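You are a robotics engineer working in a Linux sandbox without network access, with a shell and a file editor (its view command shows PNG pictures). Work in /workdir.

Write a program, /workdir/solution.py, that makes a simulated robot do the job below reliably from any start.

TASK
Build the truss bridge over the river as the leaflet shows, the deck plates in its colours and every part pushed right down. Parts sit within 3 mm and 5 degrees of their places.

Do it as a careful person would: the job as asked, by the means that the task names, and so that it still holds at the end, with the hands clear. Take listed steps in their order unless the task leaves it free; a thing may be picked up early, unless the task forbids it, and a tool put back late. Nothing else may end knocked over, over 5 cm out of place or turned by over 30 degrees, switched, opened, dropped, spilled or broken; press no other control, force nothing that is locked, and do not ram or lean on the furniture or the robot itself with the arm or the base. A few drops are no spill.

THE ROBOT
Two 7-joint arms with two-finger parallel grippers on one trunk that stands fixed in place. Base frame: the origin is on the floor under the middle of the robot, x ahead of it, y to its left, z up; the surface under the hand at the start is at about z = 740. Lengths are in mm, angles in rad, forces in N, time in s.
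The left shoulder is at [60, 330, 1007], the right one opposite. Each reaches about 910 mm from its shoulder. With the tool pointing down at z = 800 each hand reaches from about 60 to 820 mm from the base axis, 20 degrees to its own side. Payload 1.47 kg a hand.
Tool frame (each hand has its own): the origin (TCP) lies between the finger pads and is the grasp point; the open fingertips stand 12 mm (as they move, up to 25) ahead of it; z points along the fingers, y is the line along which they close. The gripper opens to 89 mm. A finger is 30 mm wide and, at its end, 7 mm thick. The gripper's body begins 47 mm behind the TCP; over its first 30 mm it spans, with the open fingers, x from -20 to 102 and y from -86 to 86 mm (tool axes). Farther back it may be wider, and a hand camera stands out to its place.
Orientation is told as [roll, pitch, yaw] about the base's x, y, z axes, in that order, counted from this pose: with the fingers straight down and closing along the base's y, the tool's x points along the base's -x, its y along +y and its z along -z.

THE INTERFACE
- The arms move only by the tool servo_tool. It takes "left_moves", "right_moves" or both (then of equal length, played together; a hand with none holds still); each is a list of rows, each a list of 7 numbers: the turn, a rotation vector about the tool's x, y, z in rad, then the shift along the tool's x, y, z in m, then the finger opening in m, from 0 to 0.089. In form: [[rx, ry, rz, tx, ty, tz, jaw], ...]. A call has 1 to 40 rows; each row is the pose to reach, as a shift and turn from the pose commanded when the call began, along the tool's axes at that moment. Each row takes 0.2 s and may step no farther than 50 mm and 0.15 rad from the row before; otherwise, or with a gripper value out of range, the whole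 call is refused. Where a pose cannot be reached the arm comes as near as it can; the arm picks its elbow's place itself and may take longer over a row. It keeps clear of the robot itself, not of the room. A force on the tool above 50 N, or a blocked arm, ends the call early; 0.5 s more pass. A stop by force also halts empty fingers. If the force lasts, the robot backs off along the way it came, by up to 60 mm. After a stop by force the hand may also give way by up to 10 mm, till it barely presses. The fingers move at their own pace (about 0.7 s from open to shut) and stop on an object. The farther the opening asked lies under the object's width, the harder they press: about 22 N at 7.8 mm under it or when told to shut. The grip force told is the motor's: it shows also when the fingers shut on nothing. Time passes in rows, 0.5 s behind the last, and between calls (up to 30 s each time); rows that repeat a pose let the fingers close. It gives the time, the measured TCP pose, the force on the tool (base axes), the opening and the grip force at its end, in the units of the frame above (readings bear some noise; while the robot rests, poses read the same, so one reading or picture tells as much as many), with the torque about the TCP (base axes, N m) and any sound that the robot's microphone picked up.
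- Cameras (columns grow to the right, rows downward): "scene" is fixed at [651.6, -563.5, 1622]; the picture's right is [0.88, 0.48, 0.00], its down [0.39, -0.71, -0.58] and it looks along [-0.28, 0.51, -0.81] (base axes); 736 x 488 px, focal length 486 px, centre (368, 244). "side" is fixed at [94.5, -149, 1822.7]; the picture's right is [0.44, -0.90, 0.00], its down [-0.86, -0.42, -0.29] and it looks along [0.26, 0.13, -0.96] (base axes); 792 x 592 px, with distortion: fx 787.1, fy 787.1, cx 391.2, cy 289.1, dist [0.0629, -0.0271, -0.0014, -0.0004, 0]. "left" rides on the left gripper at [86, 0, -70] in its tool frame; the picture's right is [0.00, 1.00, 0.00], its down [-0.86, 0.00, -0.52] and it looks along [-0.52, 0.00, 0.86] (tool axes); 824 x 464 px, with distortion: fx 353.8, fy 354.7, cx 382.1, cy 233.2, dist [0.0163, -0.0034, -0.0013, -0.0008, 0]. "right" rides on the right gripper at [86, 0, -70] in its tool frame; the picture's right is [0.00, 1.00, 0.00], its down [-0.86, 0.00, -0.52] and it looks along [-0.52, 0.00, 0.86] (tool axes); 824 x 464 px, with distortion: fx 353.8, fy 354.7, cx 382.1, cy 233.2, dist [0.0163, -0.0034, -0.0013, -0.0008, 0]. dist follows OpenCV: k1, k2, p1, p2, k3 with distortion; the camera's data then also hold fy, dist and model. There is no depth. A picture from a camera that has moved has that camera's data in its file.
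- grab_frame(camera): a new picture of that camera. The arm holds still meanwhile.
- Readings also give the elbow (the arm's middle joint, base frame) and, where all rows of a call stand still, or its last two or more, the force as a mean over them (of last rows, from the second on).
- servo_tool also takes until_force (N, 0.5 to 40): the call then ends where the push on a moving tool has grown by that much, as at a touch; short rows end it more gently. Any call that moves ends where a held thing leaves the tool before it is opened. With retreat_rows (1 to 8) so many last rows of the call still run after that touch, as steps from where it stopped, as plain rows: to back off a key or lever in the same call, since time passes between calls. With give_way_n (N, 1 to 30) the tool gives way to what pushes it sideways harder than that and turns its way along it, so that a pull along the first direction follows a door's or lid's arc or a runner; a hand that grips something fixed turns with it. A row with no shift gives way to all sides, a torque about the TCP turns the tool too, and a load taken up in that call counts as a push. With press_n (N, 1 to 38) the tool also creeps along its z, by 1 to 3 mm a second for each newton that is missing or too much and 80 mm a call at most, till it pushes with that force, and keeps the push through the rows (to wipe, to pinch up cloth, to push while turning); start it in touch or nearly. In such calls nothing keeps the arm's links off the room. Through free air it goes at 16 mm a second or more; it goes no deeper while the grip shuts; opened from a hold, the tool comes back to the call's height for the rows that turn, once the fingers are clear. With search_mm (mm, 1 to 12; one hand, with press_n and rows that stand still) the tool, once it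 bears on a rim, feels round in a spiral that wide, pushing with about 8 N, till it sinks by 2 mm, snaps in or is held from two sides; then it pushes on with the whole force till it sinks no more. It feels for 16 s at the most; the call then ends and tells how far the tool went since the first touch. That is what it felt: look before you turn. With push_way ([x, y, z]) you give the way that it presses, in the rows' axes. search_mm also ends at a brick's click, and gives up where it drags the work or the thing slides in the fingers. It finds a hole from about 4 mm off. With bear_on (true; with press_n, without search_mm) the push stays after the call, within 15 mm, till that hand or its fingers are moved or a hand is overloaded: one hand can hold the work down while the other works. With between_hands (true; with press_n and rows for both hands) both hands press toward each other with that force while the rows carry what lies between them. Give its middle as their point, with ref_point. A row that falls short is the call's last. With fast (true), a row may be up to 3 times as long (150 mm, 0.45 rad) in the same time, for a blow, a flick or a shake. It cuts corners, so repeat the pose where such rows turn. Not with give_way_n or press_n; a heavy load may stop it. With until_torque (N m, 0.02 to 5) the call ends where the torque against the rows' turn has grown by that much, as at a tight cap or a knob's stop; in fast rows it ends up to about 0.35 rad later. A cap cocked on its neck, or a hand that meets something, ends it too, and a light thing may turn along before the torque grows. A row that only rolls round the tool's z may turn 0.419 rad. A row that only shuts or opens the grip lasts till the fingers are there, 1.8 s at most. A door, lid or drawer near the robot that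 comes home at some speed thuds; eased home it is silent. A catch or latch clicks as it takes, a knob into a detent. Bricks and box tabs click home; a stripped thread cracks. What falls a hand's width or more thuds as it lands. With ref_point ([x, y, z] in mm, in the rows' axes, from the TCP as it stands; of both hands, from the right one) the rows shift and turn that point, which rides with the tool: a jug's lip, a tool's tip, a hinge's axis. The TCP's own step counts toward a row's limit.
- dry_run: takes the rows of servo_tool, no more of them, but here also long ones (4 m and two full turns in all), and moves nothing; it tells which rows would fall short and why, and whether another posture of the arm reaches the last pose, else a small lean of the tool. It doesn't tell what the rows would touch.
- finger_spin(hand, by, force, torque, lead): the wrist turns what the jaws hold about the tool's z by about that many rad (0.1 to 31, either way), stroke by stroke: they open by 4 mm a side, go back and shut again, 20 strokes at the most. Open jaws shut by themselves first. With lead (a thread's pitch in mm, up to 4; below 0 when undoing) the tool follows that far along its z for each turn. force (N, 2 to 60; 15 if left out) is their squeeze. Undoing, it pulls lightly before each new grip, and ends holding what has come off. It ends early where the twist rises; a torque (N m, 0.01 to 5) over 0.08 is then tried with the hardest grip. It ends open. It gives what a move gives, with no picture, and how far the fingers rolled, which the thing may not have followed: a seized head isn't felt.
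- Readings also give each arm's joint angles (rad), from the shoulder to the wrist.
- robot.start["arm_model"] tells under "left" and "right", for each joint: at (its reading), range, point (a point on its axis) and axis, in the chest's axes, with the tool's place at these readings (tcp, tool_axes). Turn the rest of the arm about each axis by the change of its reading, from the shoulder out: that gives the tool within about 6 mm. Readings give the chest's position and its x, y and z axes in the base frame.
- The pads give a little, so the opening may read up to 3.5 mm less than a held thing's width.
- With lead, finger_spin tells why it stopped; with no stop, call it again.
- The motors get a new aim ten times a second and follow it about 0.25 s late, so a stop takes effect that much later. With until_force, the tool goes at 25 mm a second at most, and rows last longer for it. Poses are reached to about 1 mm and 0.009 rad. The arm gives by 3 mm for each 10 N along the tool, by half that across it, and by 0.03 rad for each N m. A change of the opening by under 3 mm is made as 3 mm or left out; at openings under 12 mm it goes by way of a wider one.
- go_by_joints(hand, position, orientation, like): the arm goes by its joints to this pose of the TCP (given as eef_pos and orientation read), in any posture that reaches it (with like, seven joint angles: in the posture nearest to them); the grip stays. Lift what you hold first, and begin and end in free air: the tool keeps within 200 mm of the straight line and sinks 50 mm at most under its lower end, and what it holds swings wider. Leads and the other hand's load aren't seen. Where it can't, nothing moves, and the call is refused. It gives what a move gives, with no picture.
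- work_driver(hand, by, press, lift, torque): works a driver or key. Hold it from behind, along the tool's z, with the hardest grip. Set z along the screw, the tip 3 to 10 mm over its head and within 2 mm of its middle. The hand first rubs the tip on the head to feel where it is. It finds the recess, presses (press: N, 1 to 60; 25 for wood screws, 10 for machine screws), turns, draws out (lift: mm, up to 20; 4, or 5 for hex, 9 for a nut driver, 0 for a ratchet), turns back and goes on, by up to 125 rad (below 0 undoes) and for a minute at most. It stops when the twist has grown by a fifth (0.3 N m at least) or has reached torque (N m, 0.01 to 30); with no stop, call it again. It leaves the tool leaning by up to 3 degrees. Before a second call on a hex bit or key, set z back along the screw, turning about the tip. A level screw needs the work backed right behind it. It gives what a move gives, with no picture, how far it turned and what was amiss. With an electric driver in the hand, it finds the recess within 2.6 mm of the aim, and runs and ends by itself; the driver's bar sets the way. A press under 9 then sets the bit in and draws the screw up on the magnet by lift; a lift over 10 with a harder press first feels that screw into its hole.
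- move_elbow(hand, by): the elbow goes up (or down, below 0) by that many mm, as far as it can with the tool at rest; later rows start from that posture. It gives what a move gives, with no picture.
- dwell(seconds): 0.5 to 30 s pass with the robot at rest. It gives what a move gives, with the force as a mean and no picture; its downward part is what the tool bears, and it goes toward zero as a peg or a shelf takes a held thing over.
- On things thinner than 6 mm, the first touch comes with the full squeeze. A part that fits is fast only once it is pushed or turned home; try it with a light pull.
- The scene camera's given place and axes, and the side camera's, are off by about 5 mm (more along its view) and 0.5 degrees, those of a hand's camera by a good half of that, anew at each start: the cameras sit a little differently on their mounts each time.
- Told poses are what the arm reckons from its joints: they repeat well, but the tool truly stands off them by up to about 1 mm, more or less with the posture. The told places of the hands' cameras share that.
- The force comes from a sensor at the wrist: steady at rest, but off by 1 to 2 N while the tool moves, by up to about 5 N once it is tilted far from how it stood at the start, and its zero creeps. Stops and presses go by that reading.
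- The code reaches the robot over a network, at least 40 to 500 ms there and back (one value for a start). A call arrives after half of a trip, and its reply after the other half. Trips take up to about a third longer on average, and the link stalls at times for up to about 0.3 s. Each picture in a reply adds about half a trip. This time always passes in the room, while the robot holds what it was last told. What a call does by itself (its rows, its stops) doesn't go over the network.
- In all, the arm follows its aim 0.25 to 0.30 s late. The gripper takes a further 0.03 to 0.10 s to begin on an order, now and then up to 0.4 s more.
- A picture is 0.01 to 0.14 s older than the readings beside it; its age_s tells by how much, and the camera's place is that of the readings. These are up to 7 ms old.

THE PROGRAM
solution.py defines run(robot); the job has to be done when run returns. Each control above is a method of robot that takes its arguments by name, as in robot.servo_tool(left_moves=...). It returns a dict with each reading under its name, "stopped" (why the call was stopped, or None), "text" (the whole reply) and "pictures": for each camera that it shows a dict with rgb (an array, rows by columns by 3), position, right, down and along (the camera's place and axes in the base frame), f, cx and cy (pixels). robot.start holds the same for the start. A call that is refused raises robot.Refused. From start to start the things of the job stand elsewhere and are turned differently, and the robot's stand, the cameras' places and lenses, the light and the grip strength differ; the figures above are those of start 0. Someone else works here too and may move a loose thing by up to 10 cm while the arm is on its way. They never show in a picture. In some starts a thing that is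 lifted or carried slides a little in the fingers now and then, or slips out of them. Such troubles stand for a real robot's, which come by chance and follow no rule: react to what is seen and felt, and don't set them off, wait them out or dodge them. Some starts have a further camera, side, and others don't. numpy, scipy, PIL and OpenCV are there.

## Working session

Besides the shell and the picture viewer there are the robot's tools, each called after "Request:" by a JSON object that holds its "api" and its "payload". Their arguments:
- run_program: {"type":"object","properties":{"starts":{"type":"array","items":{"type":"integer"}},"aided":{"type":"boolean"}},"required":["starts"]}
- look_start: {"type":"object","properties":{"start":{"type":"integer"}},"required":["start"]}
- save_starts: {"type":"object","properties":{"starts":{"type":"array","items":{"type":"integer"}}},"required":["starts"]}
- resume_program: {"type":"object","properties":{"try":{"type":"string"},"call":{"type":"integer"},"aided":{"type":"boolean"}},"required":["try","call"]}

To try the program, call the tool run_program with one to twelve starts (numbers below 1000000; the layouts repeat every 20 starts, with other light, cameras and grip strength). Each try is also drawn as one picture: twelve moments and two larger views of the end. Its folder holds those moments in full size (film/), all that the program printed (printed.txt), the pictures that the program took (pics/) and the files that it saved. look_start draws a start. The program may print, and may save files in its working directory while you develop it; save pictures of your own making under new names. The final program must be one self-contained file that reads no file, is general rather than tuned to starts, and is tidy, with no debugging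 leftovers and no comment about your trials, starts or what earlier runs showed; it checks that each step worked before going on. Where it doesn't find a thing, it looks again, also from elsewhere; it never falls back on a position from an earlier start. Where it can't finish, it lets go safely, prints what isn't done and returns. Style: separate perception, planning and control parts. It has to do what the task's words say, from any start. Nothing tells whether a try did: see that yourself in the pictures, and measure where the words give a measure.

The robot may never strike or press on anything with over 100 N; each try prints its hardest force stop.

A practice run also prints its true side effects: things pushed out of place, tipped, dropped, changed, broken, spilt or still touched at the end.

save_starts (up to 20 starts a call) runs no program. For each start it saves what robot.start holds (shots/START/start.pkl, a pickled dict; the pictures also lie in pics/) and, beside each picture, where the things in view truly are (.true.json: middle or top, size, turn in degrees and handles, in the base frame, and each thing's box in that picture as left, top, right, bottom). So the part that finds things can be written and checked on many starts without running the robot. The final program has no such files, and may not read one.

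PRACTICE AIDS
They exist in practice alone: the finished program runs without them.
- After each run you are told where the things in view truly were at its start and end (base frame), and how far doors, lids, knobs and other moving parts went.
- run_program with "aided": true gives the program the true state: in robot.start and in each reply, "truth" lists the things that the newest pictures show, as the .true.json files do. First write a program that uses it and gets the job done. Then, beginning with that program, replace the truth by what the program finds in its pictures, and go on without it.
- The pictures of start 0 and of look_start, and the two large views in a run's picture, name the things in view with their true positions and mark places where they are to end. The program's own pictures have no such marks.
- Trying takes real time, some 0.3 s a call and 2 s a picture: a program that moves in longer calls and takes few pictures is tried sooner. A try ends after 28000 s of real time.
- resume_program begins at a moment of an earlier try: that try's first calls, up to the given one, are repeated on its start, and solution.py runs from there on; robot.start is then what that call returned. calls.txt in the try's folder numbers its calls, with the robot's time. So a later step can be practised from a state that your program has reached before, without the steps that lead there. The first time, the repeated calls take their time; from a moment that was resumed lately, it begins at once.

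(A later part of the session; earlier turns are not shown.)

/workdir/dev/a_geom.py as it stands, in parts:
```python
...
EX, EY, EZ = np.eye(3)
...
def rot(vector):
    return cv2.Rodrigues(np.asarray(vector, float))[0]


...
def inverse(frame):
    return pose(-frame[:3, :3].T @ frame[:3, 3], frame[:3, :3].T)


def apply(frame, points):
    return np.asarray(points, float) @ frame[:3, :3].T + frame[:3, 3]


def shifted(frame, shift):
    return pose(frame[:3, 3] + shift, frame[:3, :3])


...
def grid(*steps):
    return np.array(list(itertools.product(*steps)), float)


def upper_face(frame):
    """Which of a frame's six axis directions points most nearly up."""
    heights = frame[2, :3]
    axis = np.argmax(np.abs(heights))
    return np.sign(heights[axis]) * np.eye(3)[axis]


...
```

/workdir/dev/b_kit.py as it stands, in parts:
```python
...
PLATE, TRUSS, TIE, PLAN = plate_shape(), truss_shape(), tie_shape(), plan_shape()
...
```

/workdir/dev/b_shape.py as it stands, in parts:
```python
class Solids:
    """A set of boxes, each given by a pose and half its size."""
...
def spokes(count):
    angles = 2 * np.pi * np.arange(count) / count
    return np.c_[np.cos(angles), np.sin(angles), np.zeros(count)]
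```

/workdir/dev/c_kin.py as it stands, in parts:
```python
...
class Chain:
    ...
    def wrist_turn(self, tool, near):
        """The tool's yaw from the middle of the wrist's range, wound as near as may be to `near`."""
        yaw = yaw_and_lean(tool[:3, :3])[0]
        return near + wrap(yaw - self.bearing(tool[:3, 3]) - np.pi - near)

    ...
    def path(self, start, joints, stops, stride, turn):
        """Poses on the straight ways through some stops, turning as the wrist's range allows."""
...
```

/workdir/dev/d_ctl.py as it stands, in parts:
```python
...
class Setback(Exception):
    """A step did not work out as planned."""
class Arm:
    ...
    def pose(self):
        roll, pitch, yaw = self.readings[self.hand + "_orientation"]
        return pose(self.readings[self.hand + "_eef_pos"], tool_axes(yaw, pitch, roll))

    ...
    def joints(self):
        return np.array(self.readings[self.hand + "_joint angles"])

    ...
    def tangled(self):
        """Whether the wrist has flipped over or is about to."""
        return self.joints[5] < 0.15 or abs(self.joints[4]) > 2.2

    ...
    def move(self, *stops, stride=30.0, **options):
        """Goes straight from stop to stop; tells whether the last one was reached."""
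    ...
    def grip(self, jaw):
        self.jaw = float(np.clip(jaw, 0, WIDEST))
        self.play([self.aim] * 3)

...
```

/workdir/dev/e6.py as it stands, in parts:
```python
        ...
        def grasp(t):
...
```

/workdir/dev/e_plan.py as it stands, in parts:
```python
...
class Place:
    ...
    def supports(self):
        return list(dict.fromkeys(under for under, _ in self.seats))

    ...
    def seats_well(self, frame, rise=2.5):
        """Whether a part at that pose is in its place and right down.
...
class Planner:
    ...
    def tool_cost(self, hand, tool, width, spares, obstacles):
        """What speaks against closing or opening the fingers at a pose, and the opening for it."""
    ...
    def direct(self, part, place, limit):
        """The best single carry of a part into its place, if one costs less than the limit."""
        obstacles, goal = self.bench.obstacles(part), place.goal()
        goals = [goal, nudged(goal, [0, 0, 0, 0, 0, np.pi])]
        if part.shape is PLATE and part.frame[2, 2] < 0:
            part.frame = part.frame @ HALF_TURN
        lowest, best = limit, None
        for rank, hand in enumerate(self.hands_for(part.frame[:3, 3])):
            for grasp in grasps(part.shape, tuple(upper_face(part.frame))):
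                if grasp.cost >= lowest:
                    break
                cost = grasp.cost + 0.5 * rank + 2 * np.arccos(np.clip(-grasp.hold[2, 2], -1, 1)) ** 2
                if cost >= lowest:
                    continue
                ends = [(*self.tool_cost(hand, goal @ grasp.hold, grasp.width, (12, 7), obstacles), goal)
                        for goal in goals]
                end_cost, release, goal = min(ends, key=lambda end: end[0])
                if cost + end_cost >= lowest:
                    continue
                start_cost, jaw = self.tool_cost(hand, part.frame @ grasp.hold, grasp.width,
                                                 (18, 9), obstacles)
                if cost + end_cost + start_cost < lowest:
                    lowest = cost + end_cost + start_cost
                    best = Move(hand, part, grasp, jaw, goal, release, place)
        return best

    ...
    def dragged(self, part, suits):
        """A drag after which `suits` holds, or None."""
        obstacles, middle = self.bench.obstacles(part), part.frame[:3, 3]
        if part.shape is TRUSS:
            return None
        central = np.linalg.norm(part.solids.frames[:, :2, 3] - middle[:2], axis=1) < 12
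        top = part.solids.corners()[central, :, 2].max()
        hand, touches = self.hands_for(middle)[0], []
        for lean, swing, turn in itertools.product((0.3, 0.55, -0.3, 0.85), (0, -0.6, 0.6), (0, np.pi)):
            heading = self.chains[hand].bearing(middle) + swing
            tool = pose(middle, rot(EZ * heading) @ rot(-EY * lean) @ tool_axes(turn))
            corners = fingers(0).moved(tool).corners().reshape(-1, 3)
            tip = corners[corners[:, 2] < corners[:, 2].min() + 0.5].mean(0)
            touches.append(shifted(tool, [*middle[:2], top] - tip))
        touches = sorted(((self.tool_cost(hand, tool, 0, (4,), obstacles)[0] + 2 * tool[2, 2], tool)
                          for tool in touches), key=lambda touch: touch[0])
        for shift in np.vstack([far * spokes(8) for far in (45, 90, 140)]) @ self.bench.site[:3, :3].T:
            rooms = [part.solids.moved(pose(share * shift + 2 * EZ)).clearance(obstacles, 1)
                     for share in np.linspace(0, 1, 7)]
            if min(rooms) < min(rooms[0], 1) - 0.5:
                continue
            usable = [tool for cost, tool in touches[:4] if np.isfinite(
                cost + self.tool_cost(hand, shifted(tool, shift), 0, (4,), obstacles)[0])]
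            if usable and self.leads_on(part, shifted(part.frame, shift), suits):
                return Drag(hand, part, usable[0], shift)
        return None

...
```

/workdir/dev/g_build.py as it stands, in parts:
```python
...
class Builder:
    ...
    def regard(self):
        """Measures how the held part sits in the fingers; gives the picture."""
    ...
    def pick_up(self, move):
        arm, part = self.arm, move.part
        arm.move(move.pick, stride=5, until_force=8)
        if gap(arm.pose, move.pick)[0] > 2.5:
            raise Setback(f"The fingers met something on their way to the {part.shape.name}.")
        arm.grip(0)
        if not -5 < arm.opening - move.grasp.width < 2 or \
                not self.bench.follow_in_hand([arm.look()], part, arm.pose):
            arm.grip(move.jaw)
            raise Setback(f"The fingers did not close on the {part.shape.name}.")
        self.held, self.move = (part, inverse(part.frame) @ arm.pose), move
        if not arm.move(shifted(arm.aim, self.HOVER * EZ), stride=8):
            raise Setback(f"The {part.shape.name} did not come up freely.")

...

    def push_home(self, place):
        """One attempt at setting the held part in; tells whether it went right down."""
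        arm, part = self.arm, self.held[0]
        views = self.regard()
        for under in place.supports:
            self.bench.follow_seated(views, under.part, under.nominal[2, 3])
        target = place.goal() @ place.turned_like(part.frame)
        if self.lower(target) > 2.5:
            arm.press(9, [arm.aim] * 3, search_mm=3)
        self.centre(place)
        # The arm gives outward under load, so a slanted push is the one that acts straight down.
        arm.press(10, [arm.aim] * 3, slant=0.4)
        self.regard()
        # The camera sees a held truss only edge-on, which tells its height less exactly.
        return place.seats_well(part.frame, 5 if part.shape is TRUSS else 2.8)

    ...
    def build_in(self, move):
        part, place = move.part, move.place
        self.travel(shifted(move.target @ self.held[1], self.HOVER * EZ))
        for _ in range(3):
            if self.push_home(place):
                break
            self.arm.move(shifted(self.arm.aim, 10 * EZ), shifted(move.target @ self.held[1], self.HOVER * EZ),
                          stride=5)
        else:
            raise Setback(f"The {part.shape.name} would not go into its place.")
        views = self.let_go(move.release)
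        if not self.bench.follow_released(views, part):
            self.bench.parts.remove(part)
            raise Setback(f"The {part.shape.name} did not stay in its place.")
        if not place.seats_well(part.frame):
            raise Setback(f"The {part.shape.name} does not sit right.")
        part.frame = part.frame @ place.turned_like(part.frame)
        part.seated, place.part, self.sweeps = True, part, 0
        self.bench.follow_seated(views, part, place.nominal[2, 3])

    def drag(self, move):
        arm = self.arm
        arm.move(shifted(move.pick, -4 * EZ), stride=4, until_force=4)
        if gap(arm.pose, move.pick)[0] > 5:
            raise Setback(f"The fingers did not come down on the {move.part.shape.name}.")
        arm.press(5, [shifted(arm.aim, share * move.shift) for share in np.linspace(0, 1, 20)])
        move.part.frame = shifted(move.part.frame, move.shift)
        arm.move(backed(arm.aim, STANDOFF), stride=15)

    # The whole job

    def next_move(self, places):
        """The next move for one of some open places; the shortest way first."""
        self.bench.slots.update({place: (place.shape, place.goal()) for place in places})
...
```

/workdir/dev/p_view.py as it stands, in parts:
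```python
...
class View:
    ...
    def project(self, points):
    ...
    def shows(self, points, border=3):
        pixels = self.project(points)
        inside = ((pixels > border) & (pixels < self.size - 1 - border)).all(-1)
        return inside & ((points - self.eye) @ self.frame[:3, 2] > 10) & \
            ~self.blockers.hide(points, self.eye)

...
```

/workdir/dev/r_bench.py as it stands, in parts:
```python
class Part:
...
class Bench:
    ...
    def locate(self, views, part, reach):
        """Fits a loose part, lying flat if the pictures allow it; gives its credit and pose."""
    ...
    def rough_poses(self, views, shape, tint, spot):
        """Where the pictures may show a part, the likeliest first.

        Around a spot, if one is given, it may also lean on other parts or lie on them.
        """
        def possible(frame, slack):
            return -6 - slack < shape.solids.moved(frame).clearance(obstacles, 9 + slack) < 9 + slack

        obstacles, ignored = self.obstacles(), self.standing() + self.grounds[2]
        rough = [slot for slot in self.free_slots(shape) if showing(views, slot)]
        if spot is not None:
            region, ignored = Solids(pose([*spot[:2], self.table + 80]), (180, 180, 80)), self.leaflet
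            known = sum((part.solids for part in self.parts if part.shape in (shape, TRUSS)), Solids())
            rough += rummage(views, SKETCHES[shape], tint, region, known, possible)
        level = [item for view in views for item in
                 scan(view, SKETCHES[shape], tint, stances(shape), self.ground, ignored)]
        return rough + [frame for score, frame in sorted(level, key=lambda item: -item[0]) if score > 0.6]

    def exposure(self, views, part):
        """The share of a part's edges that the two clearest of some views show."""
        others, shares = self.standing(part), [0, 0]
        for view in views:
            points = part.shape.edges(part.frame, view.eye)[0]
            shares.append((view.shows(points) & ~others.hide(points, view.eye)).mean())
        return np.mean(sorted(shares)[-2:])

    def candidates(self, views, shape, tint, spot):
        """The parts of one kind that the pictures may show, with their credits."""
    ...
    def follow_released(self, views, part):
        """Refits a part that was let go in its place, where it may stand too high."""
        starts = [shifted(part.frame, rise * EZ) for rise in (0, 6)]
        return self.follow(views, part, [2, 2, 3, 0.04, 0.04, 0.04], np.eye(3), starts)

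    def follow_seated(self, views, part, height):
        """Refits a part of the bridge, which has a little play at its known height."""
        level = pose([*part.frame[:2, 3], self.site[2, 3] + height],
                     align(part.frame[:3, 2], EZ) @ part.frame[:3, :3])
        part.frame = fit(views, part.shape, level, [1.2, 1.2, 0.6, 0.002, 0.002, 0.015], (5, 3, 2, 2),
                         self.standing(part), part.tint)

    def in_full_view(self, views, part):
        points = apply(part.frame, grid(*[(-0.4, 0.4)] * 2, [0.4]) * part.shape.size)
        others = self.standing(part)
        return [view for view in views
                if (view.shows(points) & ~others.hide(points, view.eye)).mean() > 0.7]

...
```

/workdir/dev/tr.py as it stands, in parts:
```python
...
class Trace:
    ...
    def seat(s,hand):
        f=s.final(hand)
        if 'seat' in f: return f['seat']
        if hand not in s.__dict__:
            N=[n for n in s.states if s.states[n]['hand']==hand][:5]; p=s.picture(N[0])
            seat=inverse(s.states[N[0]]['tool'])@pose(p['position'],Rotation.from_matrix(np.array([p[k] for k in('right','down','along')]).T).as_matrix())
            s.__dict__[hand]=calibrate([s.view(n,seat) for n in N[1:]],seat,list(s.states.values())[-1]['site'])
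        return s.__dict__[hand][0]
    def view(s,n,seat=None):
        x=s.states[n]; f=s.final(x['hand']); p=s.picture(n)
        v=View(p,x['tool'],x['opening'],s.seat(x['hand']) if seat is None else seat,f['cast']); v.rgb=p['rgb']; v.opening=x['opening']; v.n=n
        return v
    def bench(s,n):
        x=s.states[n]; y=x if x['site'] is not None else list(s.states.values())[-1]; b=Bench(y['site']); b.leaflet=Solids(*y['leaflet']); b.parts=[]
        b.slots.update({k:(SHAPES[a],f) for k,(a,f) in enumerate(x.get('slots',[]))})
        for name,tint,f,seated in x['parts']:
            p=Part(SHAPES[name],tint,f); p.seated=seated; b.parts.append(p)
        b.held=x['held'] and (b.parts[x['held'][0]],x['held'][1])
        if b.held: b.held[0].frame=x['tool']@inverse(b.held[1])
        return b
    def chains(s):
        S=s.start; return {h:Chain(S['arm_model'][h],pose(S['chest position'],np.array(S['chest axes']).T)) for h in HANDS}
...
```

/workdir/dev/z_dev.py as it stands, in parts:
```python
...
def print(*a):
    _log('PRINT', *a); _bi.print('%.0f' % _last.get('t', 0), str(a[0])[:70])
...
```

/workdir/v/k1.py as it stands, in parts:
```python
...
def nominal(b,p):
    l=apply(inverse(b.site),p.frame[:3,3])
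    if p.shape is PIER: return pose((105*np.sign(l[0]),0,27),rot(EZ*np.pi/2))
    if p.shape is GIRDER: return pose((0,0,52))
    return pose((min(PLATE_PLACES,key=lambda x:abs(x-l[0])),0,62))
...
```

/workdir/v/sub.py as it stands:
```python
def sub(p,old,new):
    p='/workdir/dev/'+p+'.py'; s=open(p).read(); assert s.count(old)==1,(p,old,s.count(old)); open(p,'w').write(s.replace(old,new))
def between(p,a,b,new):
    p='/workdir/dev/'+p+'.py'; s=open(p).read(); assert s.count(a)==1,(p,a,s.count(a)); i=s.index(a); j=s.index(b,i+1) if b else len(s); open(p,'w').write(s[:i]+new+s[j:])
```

```bash
cd /workdir && grep -n "def spokes" -A4 dev/*.py && python - <<'E'
import sys; sys.path.insert(0,'v')
from sub import *
# 1. the girder by the median
sub('g_build','''        views = self.regard()
        for under in place.supports:
            self.bench.follow_seated(views, under.part, under.nominal[2, 3])
        target''','''        self.measure_supports(self.regard(), place)
        target''')
sub('g_build','''    def push_home(self, place):''','''    def built_places(self):
        return [place for step in self.steps for place in step if place.part]

    def measure_supports(self, views, place):
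        """Refits what a part is to sit on. Plates hide the girder, so it goes by all the parts."""
        measured = self.built_places() if place.shape is PLATE else place.supports
        for other in measured:
            self.bench.follow_seated(views, other.part, other.nominal[2, 3])
        if place.shape is PLATE:
            girder = place.supports[0]
            drifts = {other: (other.part.frame - self.bench.site @ other.nominal)[:3, 3] for other in measured}
            along = self.bench.site[:3, 0]
            error = (np.median(list(drifts.values()), 0) - drifts[girder]) @ along
            girder.part.frame = shifted(girder.part.frame, error * along)

    def push_home(self, place):''')
# 2. neighbours
sub('g_build','''        self.bench.follow_seated(views, part, place.nominal[2, 3])

''','''        self.bench.follow_seated(views, part, place.nominal[2, 3])
        self.check_neighbours(views, place)

    def check_neighbours(self, views, place):
        """Makes sure that setting a part in has not lifted one of its kind out of its seat."""
        for other in self.built_places():
            if other is not place and other.shape is place.shape:
                part, before = other.part, other.part.frame
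                seeing = self.bench.in_full_view(views, part)
                if seeing and self.bench.follow_released(seeing, part) and not other.seats_well(part.frame, 4.5):
                    part.seated, other.part = False, None
                    raise Setback(f"A {part.shape.name} has come out of its place.")
                part.frame = before

''')
# 3. drags
sub('e_plan','''        for shift in np.vstack([far * spokes(8) for far in (45, 90, 140)]) @ self.bench.site[:3, :3].T:
''','''        ways = np.roll(spokes(8), len(self.failed), 0) @ self.bench.site[:3, :3].T
        # Dragged across a side that is narrow for its height, a part tips instead of sliding.
        height = part.shape.size @ np.abs(upper_face(part.frame))
        ways = ways[(np.abs(ways @ part.frame[:3, :3]) * height < 0.7 * part.shape.size).all(1)]
        for shift in np.vstack([far * ways for far in (45, 90, 140)]):
''')
# 4. grip
sub('g_build','''        arm.grip(0)
        if not -5 < arm.opening - move.grasp.width < 2 or \\''','''        arm.grip(move.width - 10)
        if not -5 < arm.opening - move.width < 2 or \\''')
sub('g_build','''        self.held, self.move = (part, inverse(part.frame) @ arm.pose), move
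''','''        self.held, self.move, arm.jaw = (part, inverse(part.frame) @ arm.pose), move, 0.0
''')
# 5. turn cost
sub('e_plan','''                ends = [(*self.tool_cost(hand, goal @ grasp.hold, grasp.width, (12, 7), obstacles), goal)
                        for goal in goals]
                end_cost, release, goal = min(ends, key=lambda end: end[0])
''','''                pick, ends = part.frame @ grasp.hold, []
                for goal in goals:
                    end_cost, release = self.tool_cost(hand, goal @ grasp.hold, grasp.width, (12, 7), obstacles)
                    turns = [self.chains[hand].wrist_turn(tool, 0) for tool in (pick, goal @ grasp.hold)]
                    ends.append((end_cost + 0.05 * np.ptp(turns), release, goal))
                end_cost, release, goal = min(ends, key=lambda end: end[0])
''')
sub('e_plan','''                start_cost, jaw = self.tool_cost(hand, part.frame @ grasp.hold, grasp.width,
                                                 (18, 9), obstacles)
''','''                start_cost, jaw = self.tool_cost(hand, pick, grasp.width, (18, 9), obstacles)
''')
# 6. shoulder
sub('d_ctl','''        """Whether the wrist has flipped over or is about to."""
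        return self.joints[5] < 0.15 or abs(self.joints[4]) > 2.2''','''        """Whether the shoulder or the wrist has flipped over or is about to."""
        return abs(self.joints[2]) > 1.8 or abs(self.joints[4]) > 2.2 or self.joints[5] < 0.15''')
E
sed -n 1,231p dev/q_find.py
```

```text
dev/b_shape.py:139:def spokes(count):
dev/b_shape.py-140-    angles = 2 * np.pi * np.arange(count) / count
dev/b_shape.py-141-    return np.c_[np.cos(angles), np.sin(angles), np.zeros(count)]


# ----------------------------------------------------------------------------
# Perception: finding things
# ----------------------------------------------------------------------------

BORDER = 300


class Sketch:
    """The coarse look of a thing: the edges of its main box and spots of known tint.

    The first spot is the anchor from which a search starts.
    """

    def __init__(self, size, spots=None):
        self.shape = Shape("sketch", size, sum(size) / 18)
        self.shape.box((0, 0, 0), size)
        self.step = 14 / np.linalg.norm(size)
        steps = [np.linspace(-1, 1, 1 + 2 * int(np.ceil(side / max(size) * 2))) * (side / 2 - 4)
                 for side in size]
        inner = np.array(sorted(itertools.product(*steps), key=np.linalg.norm))
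        self.spots = spots or {None: inner}
        self.anchor = next(iter(self.spots.values()))[0]

    def tints(self, tint):
        return [name or tint for name in self.spots]

    def probes(self, view, frames):
        """What to look for at some poses: for each a row of pixels, their layers and weights."""
        turn, centre = frames[:, :3, :3].transpose(0, 2, 1), frames[:, None, :3, 3]
        points, along, face, other_face = (row @ turn for row in self.shape.samples.transpose(1, 0, 2))
        points += centre
        first, second = (((view.eye - points) * side).sum(2) > 0 for side in (face, other_face))
        pixels = view.project(points)
        normal = unit(view.project(points + along) - pixels)[..., ::-1] * [1, -1]
        normal *= np.sign(((pixels - view.project(centre)) * normal).sum(2, keepdims=True))
        way = np.round(np.arctan2(normal[..., 1], normal[..., 0]) * 8 / np.pi) % 8
        groups = [(pixels, way, first | second, 0.45), (pixels + 6 * normal, 8, first ^ second, 0.2)]
        groups += [(view.project(centre + spots @ turn), 9 + k, np.ones((len(frames), len(spots))),
                    0.35 / len(self.spots)) for k, spots in enumerate(self.spots.values())]
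        rows = [(pixels, np.broadcast_to(layer, used.shape), weight * used / (used.sum(1)[:, None] + 1e-9))
                for pixels, layer, used, weight in groups]
        return [np.concatenate(column, 1) for column in zip(*rows)]


def edge_layers(view):
    """For eight directions: how clearly an edge of that direction runs near each pixel."""
    scaled = np.sqrt(view.tone * 128)
    right, down = (cv2.Sobel(scaled, -1, *order, scale=0.25) for order in ((1, 0), (0, 1)))
    xx, xy, yy = ((a * b).sum(2) for a, b in ((right, right), (right, down), (down, down)))
    layers = []
    for angle in np.arange(8) * np.pi / 4:
        power = np.maximum((xx - yy) * np.cos(angle) + 2 * xy * np.sin(angle) - 0.5 * (xx + yy), 0)
        clear = (power / (power + 40)).astype(np.float32)
        layers.append(cv2.GaussianBlur(cv2.dilate(clear, np.ones((3, 3))), (0, 0), 1.5))
    return layers


def clue_layers(view, sketch, tint, ignored=Solids()):
    """The layers that a sketch is held against, with a border that tells nothing.

    Layers 0 to 7 are edges by direction, 8 is the lack of the first tint, and the tints follow.
    """
    masks = [view.mask(name) for name in sketch.tints(tint)]
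    layers = np.array(edge_layers(view) + [1 - masks[0]] + masks)
    layers[:, view.covered(view.blockers + ignored)] = 0.45
    return np.pad(layers, ((0, 0), (BORDER, BORDER), (BORDER, BORDER)), constant_values=0.35)


def scan(view, sketch, tint, stances, ground, ignored=Solids()):
    """Rough poses at which a picture may show a thing that lies level, the likeliest first.

    A stance is a list of attitudes with the height of the anchor over the ground.
    """
    layers = clue_layers(view, sketch, tint)
    strides = np.array([1, layers.shape[2]])
    seeds = (cv2.blur(view.mask(sketch.tints(tint)[0]), (5, 5)) > 0.6) & ~view.covered(view.blockers + ignored)
    seeds = 2 * np.argwhere(seeds[::2, ::2])[:, ::-1]
    if not len(seeds):
        return []
    found = []
    for attitudes, height in stances:
        frames = np.array([pose(-axes @ sketch.anchor, axes) for axes in attitudes])
        places = ground(view, seeds, height)
        usable = np.isfinite(places[:, 2])
        pixels, places = seeds[usable], places[usable]
        tiles = pixels // 64 @ [1, 64]
        scores, turns = np.zeros(len(pixels)), np.zeros(len(pixels), int)
        for tile in np.unique(tiles):
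            members = np.nonzero(tiles == tile)[0]
            middle = places[members].mean(0)
            probes, layer, weights = sketch.probes(view, pose(middle) @ frames)
            offsets = np.clip(np.round(probes - view.project(middle)), -BORDER, BORDER)
            offsets = (offsets @ strides + layer * layers[0].size).astype(int)
            starts = (pixels[members, None] + BORDER) @ strides
            results = np.array([layers.take(starts + row[weight > 0]) @ weight[weight > 0]
                                for row, weight in zip(offsets, weights)])
            scores[members], turns[members] = results.max(0), results.argmax(0)
        for _ in range(5):
            if not scores.any():
                break
            best = scores.argmax()
            found.append((scores[best], pose(places[best]) @ frames[turns[best]]))
            scores[np.linalg.norm(places - places[best], axis=1) < 18] = 0
    return sorted(found, key=lambda item: -item[0])


def likeness(view, layers, sketch, frames):
    """How much a picture, given by its clue layers, looks like a thing at each of some poses."""
    scores = []
    for batch in np.array_split(frames, 1 + len(frames) // 400):
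        pixels, layer, weights = sketch.probes(view, batch)
        pixels = np.clip(pixels + BORDER + 0.5, 0, np.array(layers.shape[:0:-1]) - 1).astype(int)
        scores.append((layers[layer.astype(int), pixels[..., 1], pixels[..., 0]] * weights).sum(1))
    return np.concatenate(scores)


def rummage(views, sketch, tint, region, ignored, possible):
    """Rough poses, however tilted, at which several pictures may show a thing, the likeliest first.

    Random poses in the region are thinned out to the best ones and varied, round by round.
    """
    random = np.random.default_rng(len(views))
    layers = [clue_layers(view, sketch, tint, ignored) for view in views]
    points = apply(region.frames[0], random.uniform(-1, 1, (800, 800, 3)) * region.halves[0])
    tinted = np.mean([sample(own[9], view.project(points) + BORDER) for view, own in zip(views, layers)], 0)
    if tinted.max() <= 0.6:
        return []
    turns = Rotation.random(300000, random).as_matrix()
    turns = turns[np.abs(turns[:, 2, 0]) * sketch.shape.size[0] < 90][:80000]
    frames = poses(random.choice(points[tinted > 0.6], len(turns)) - turns @ sketch.anchor, turns)
    arms = np.maximum(np.roll(sketch.shape.size, 1), np.roll(sketch.shape.size, 2)) / 2
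    for count, step in ((1000, 5), (300, 3), (100, 1.5), (12, 0)):
        scores = np.mean([likeness(view, own, sketch, frames) for view, own in zip(views, layers)], 0)
        order = np.argsort(-scores)
        firsts = np.unique(frames[order, :3, 3] // 12, axis=0, return_index=True)[1]
        best = list(itertools.islice((k for k in order[np.sort(firsts)] if possible(frames[k], 2 * step)), count))
        if not best or not step:
            return list(frames[best])
        copies = np.repeat(frames[best], 30000 // count, 0)
        twists = random.normal(0, step, (len(copies), 6)) * [2, 1, 1, *(1 / arms)]
        varied = copies @ poses(twists[:, :3], Rotation.from_rotvec(twists[:, 3:]).as_matrix())
        frames = np.concatenate([frames[best], varied])


SKETCHES = {shape: Sketch(shape.size) for shape in (PIER, GIRDER, PLATE, TIE)}
SKETCHES[BASE] = Sketch(BASE.size, {"blue": grid((0, -35, 35, -70, 70), (0, -40, 40), [7]),
                                    "green": grid((-145, -125, -90, 90, 125, 145), (-40, 40), [7])})
SKETCHES[PLAN] = Sketch(PLAN.size, {"green": grid((86, -86, 55, -55), (0, -28, 28), [0])[:8],
                                    "blue": grid((-35, -12, 12, 35), (-28, 28), [0])})
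SKETCHES[TRUSS] = Sketch(TRUSS.size, {
    "green": np.vstack([apply(TRUSS.solids.frames[k], grid((0, -18, 18), [0], [0])) for k in np.arange(4, 12) % 8]),
    "wood": np.vstack([grid(range(-90, 91, 30), [0], (-33, 33)), grid((-128, 128), [0], [-33]),
                       grid(PIER_PLACES, [0], [-44])])})
RESTS = {PIER: (EZ, EY, EX), GIRDER: (EZ,), PLATE: (EZ,), TRUSS: (EY,), TIE: (EZ, EY, EX)}
HALF_TURN = pose(axes=rot(EX * np.pi))
TWINS = {PIER: [HALF_TURN], TIE: [HALF_TURN], TRUSS: [pose((x, 0, 0)) @ HALF_TURN for x in (-32, 32)]}
LOOKALIKES = {**TWINS, TIE: [pose(axes=rot(EX * k * np.pi / 2)) for k in (1, 2, 3)],
              GIRDER: [pose((x, 0, 0)) for x in np.arange(-7, 8) * 44 / 3 if x]}


def stances(shape):
    """The ways in which a loose part may lie, for `scan`."""
    yaws = np.arange(0, 2 * np.pi if shape is TRUSS else np.pi, SKETCHES[shape].step)
    return [([rot(EZ * yaw) @ align(up, EZ) for yaw in yaws],
             (shape.solids.corners() @ up).max()) for up in RESTS[shape]]


def credit(views, shape, tint, frame, blockers=Solids()):
    """How well (0 to 1) the pictures bear out a thing at a pose, by its edges and its tints."""
    sketch, tinted = SKETCHES[shape], [np.zeros(0)]
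    spots = apply(frame, np.concatenate(list(sketch.spots.values())))
    for view in views:
        pixels = view.project(spots[view.shows(spots) & ~blockers.hide(spots, view.eye)])
        if len(pixels):
            shares = np.max([sample(view.mask(name), pixels) for name in sketch.tints(tint)], 0)
            tinted.append(shares[sample(view.tone, pixels)[:, 1] < 245])
    tinted = np.concatenate(tinted)
    agreeing = (tinted.sum() + 0.5) / (len(tinted) + 0.5)
    # A truss's dark struts show less clearly than other edges, but nothing else looks like them.
    return support(views, shape, frame, blockers) * (0.4 + 0.6 * agreeing) * (1.15 if shape is TRUSS else 1)


def showing(views, frame):
    """The views that show the middle of a thing."""
    return [view for view in views if view.shows(frame[None, :3, 3], 10)[0]]


def find_flat_thing(views, shape, attitudes, height):
    """The pose of the base or of the leaflet's plan, or None if no view shows it."""
    rough = [(score, frame, view) for view in views for score, frame in
             scan(view, SKETCHES[shape], None, [(attitudes, height)],
                  lambda view, pixels, height: view.on_level(pixels, TABLE_HEIGHT + height))]
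    if not rough:
        return None
    score, frame, view = max(rough, key=lambda item: item[0])
    return fit([view], shape, frame, [8, 8, 1, 0.003, 0.003, 0.1], (9, 6, 4, 2)) if score > 0.72 else None


def find_base(views):
    attitudes = [rot(EZ * yaw) for yaw in np.arange(-np.pi, 0, SKETCHES[BASE].step)]
    return find_flat_thing(views, BASE, attitudes, BOARD_THICKNESS + BASE.size[2])


def find_plan(views, site):
    attitudes = [site[:3, :3] @ rot(EZ * yaw) @ PLAN_ON_LEAFLET[:3, :3]
                 for yaw in np.arange(-0.6, 0.61, 0.06)]
    return find_flat_thing(views, PLAN, attitudes, PLAN_ON_LEAFLET[2, 3])


def read_plan(views, frame):
    """The tints of the deck plates in the leaflet's plan, or None if one is not clear."""
    tints = []
    for x in PLATE_PLACES:
        points = apply(frame, PLAN_SCALE * grid(x + np.arange(-16, 17, 4), range(-18, 19, 6), [0]))
        seen = [(view, points[view.shows(points)]) for view in views]
        seen = [(view, view.project(shown)) for view, shown in seen if len(shown) > 30]
        shares = [max((sample(view.mask(tint), pixels).mean() for view, pixels in seen), default=0)
                  for tint in PLATE_TINTS]
        if max(shares) < 0.35:
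            return None
        tints.append(PLATE_TINTS[np.argmax(shares)])
    return tints


def board_cast(views, site):
    """A camera's colour cast, from the grey board on both sides of the base."""
    points = apply(site, grid([*range(-370, -170, 8), *range(174, 374, 8)], range(-120, 175, 8), [-7]))
    return np.median(np.concatenate([sample(view.chroma, view.project(points))[view.shows(points)]
                                     for view in views]), 0)
```

```bash
cd /workdir && python dev/tr.py 021_start334 1 2 1 $(python - <<'E'
import sys; sys.path.insert(0,'/workdir/dev')
from tr import *
T=Trace('021_start334'); print(*[n for n in T.states if 438<n<=454][:4])
E
)
```

```text
(no output)
```

View /workdir/v/a.png

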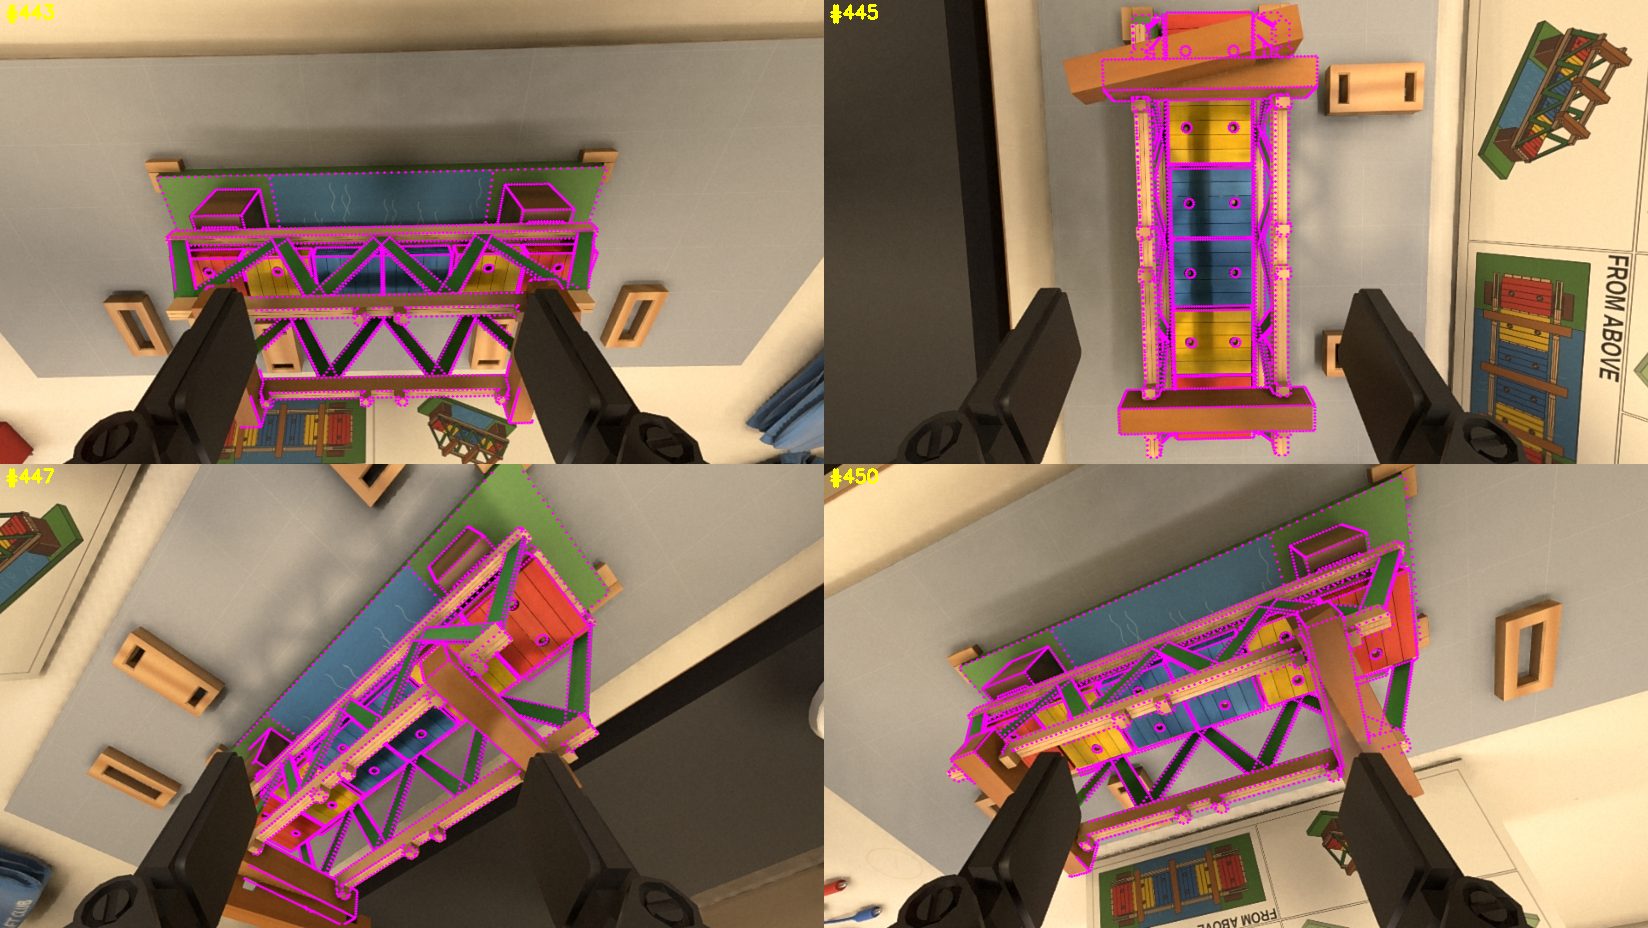

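```bash
cd /workdir && ls v/*.png | head -30; python - <<'E'
import sys; sys.path.insert(0,'/workdir/dev')
from tr import *
T=Trace('021_start334'); b=T.bench(100); L=b.leaflet.frames[0]
best=None
for n in T.states:
    v=T.view(n) if n%1==0 and n<140 else None
    if v is None: break
    pts=apply(L,grid((-190,0,190),(-130,0,130),[4])); s=v.shows(pts).sum()-np.linalg.norm(v.eye-L[:3,3])/200
    if best is None or s>best[0]: best=(s,n,v)
s,n,v=best; print(s,n)
X,Y=np.meshgrid(np.arange(-212,212,.33),np.arange(155,-155,-.33)); px=v.project(apply(L,np.stack([X,Y,0*X+3],-1).reshape(-1,3))).reshape(*X.shape,2).astype(np.float32)
cv2.imwrite('v/a.png',cv2.remap(v.rgb[:,:,::-1].copy(),px,None,cv2.INTER_CUBIC))
E
```

```text
v/a.png
v/b.png
v/c.png
v/c_base.png
v/c_girder.png
v/c_leaf.png
v/c_leaf2.png
v/c_leaf3.png
v/c_leaf4.png
v/c_pier.png
v/c_pier2.png
v/c_plate.png
v/c_tie.png
v/c_truss.png
v/c_truss2.png
v/c_truss3.png
v/m_left_0.png
v/m_left_12.png
v/m_left_16.png
v/m_left_4.png
v/m_left_8.png
v/m_right_0.png
v/m_right_12.png
v/m_right_16.png
v/m_right_4.png
v/m_right_8.png
v/m_scene_0.png
v/m_scene_12.png
v/m_scene_16.png
v/m_scene_4.pngTraceback (most recent call last):
  File "<stdin>", line 3, in <module>
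  File "/workdir/dev/tr.py", line 31, in bench
    x=s.states[n]; y=x if x['site'] is not None else list(s.states.values())[-1]; b=Bench(y['site']); b.leaflet=Solids(*y['leaflet']); b.parts=[]
      ~~~~~~~~^^^
KeyError: 100
```

View /workdir/v/a.png

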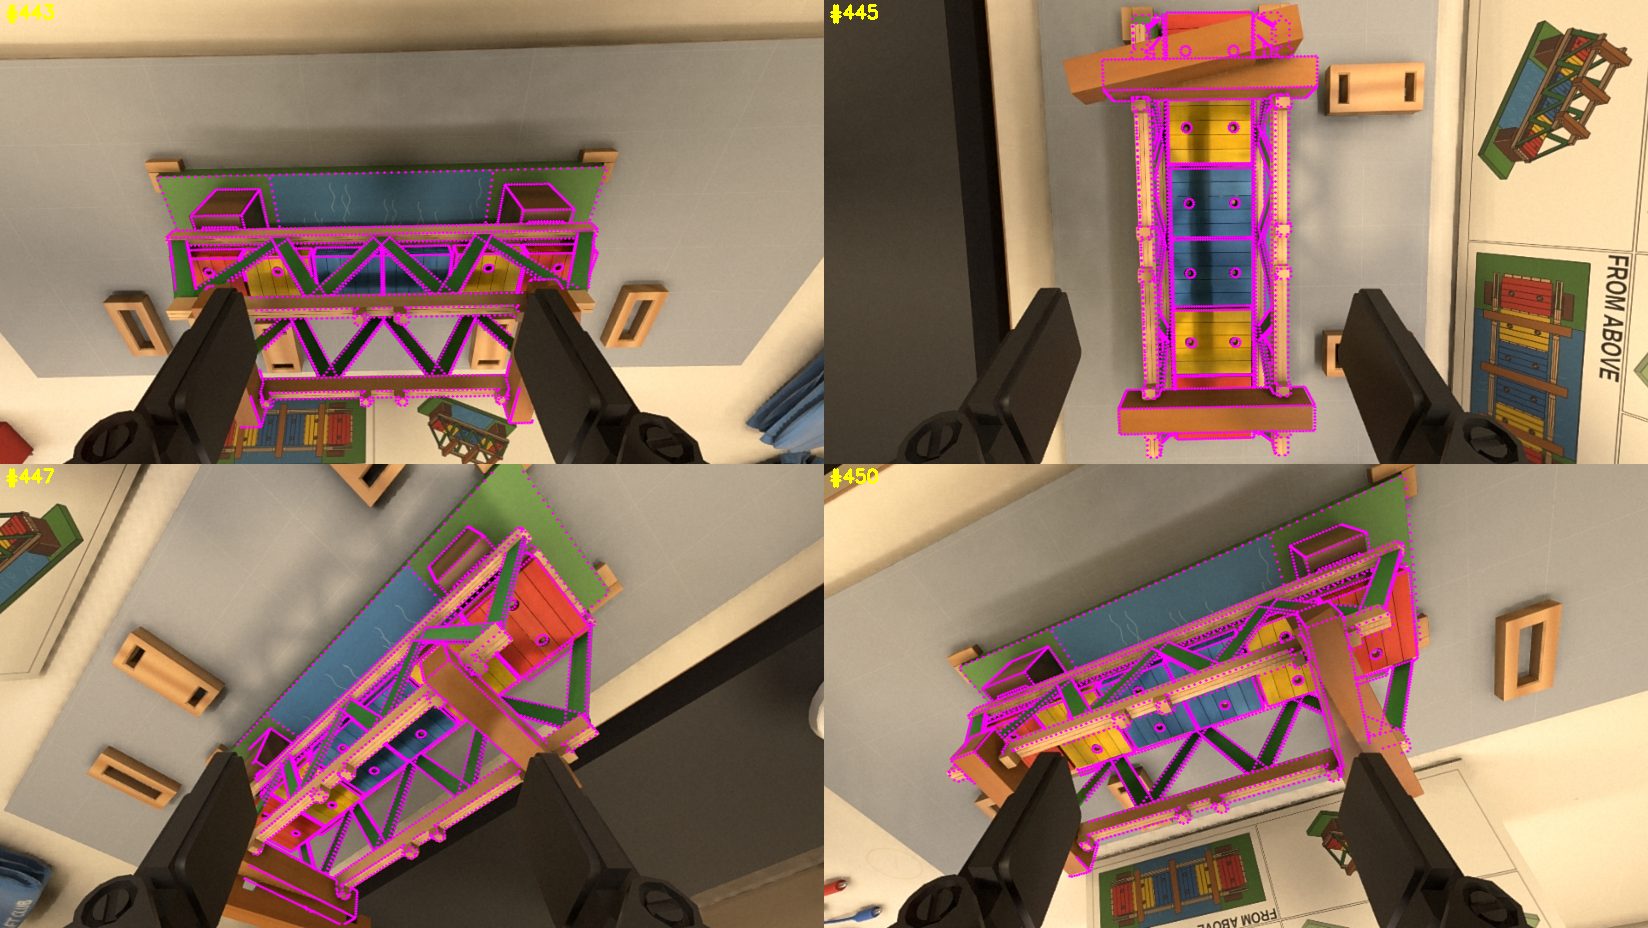

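View /workdir/v/c_leaf4.png

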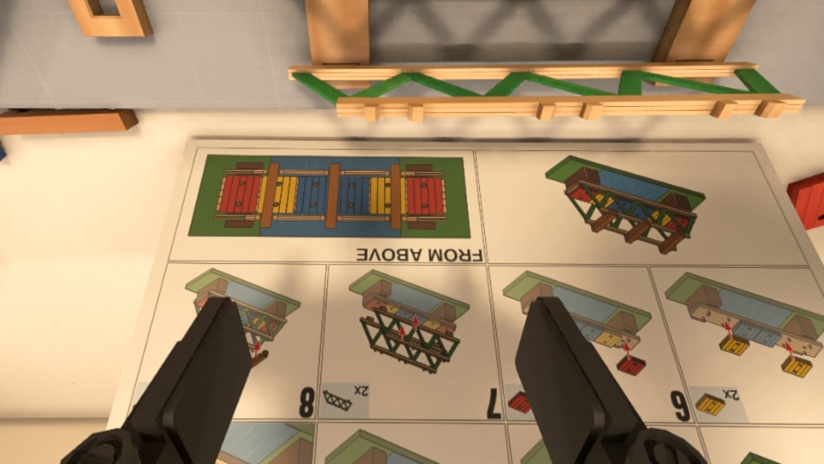

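```bash
cd /workdir && export OMP_NUM_THREADS=1 OPENBLAS_NUM_THREADS=1 && python - <<'E'
import sys; sys.path.insert(0,'v')
from sub import *
sub('r_bench',"Solids(pose([*spot[:2], self.table + 80]), (180, 180, 80))","Solids(pose([*spot[:2], self.table + 85]), (180, 180, 85))")
E
python - <<'E'
import sys; sys.path.insert(0,'/workdir/dev')
from tr import *
T=Trace('021_start334'); N=[n for n in T.states if n>438]; print(N)
for k in (0,3,6,18,21):
    V=[T.view(n) for n in N[k:k+3]]; b=T.bench(N[k]); t0=time.time()
    r=b.candidates(V,TIE,'wood',np.array([370,0,900.]))
    print(N[k:k+3],'%.0fs'%(time.time()-t0),[('%.2f'%c,p.frame[:3,3].round().tolist()) for c,p in r[:3]],flush=True)
    p=Part(TIE,'wood',pose((360,38,898),rot(EZ*np.radians(-78+90)))); w,f=b.locate(V,p,7); print('   from truth %.2f'%w,f[:3,3],'exposure %.2f'%b.exposure(V,p))
E
```

```text
[443, 445, 447, 450, 452, 454, 457, 460, 462, 466, 468, 470, 475, 477, 479, 483, 485, 487, 490, 492, 494, 499, 501, 503, 507, 509, 511, 516, 518, 520, 524, 526, 528, 531, 533, 535, 540, 542, 544, 548, 550, 552, 557, 559, 561, 565, 567, 569]
[443, 445, 447] 29s [('0.32', [432.0, 27.0, 889.0]), ('0.31', [450.0, 31.0, 878.0]), ('0.30', [430.0, 26.0, 891.0])]
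   from truth 0.77 [359.84  38.58 897.89] exposure 0.58
[450, 452, 454] 25s [('0.43', [496.0, -141.0, 791.0]), ('0.26', [513.0, 57.0, 804.0]), ('0.25', [513.0, 57.0, 804.0])]
   from truth 0.61 [360.19  38.26 899.03] exposure 0.78
[457, 460, 462] 25s [('0.38', [459.0, 495.0, 749.0]), ('0.32', [460.0, 479.0, 749.0]), ('0.30', [459.0, 493.0, 750.0])]
   from truth 0.35 [360.  38. 898.] exposure 0.00
[490, 492, 494] 27s [('0.33', [499.0, 48.0, 781.0]), ('0.28', [492.0, -139.0, 778.0]), ('0.27', [369.0, -40.0, 882.0])]
   from truth 0.62 [359.72  38.32 899.1 ] exposure 0.89
[499, 501, 503] 21s [('0.34', [459.0, 493.0, 750.0]), ('0.30', [203.0, 195.0, 772.0]), ('0.30', [461.0, 470.0, 751.0])]
   from truth 0.35 [360.  38. 898.] exposure 0.00
```

```bash
cd /workdir && python - <<'E'
import sys; sys.path.insert(0,'/workdir/dev')
from tr import *
tot=0
for run in sorted(sum((glob.glob(f'runs/{p}_start*') for p in ('012','013','017','021')),[])):
    T=Trace(run[5:]); lifts=open(run+'/out.txt').read().count('picked'); tot+=lifts
    for n,(nm,k,r) in enumerate(T.calls,1):
        if not isinstance(r,str) and 'left the tool' in (r.get('stopped') or '') and 'INJ' not in r['stopped']:
            h='left' if 'left_moves' in k else 'right'; m=max(s for s in T.states if s<n); x=T.states[m]
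            g=max(i for i in range(n) if T.calls[i-1][0]=='servo_tool' and T.calls[i-1][2].get(h+'_finger_force',0)<5 ) if 1 else 0
            print(run[5:],n,h[0],r['stopped'][11:18],'of',len(k[h+'_moves']),np.round(r[h+'_eef_pos']),'t since grip %.1f'%(r['t']-T.calls[g][2]['t']),'held' if x['held'] else '')
print(tot)
E
```

```text
012_start114 44 r row 22  of 24 [ 379. -212.  883.] t since grip 9.5 
012_start115 64 r row 17  of 24 [ 509. -325.  876.] t since grip 7.1 
012_start115 399 l row 4 ( of 4 [527. 344. 809.] t since grip 1.8 
012_start119 43 l row 6 ( of 17 [660. 453. 860.] t since grip 4.4 
012_start125 90 l row 4 ( of 4 [225.  80. 808.] t since grip 2.9 
013_start200 105 l row 4 ( of 4 [269.  60. 806.] t since grip 3.3 
013_start201 205 l row 14  of 19 [461. 326. 898.] t since grip 5.4 
013_start213 96 r row 3 ( of 3 [370.  62. 846.] t since grip 14.4 held
013_start218 93 l row 20  of 26 [335.  60. 859.] t since grip 7.0 
017_start310 136 r row 8 ( of 26 [ 454. -357.  859.] t since grip 4.5 
017_start315 51 l row 10  of 10 [368. 164. 842.] t since grip 4.9 
021_start322 218 r row 9 ( of 26 [ 346. -259.  849.] t since grip 4.4 
021_start324 340 l row 4 ( of 4 [390. 242. 811.] t since grip 2.0 
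021_start326 53 r row 12  of 23 [ 348. -295.  837.] t since grip 7.8 
021_start328 422 l row 18  of 22 [444. 229. 852.] t since grip 7.6 
021_start329 51 r row 4 ( of 23 [ 480. -264.  845.] t since grip 4.3 
021_start329 307 l row 19  of 21 [354. 195. 867.] t since grip 6.8 
021_start331 160 l row 4 ( of 4 [436. 377. 806.] t since grip 3.3 
802
```

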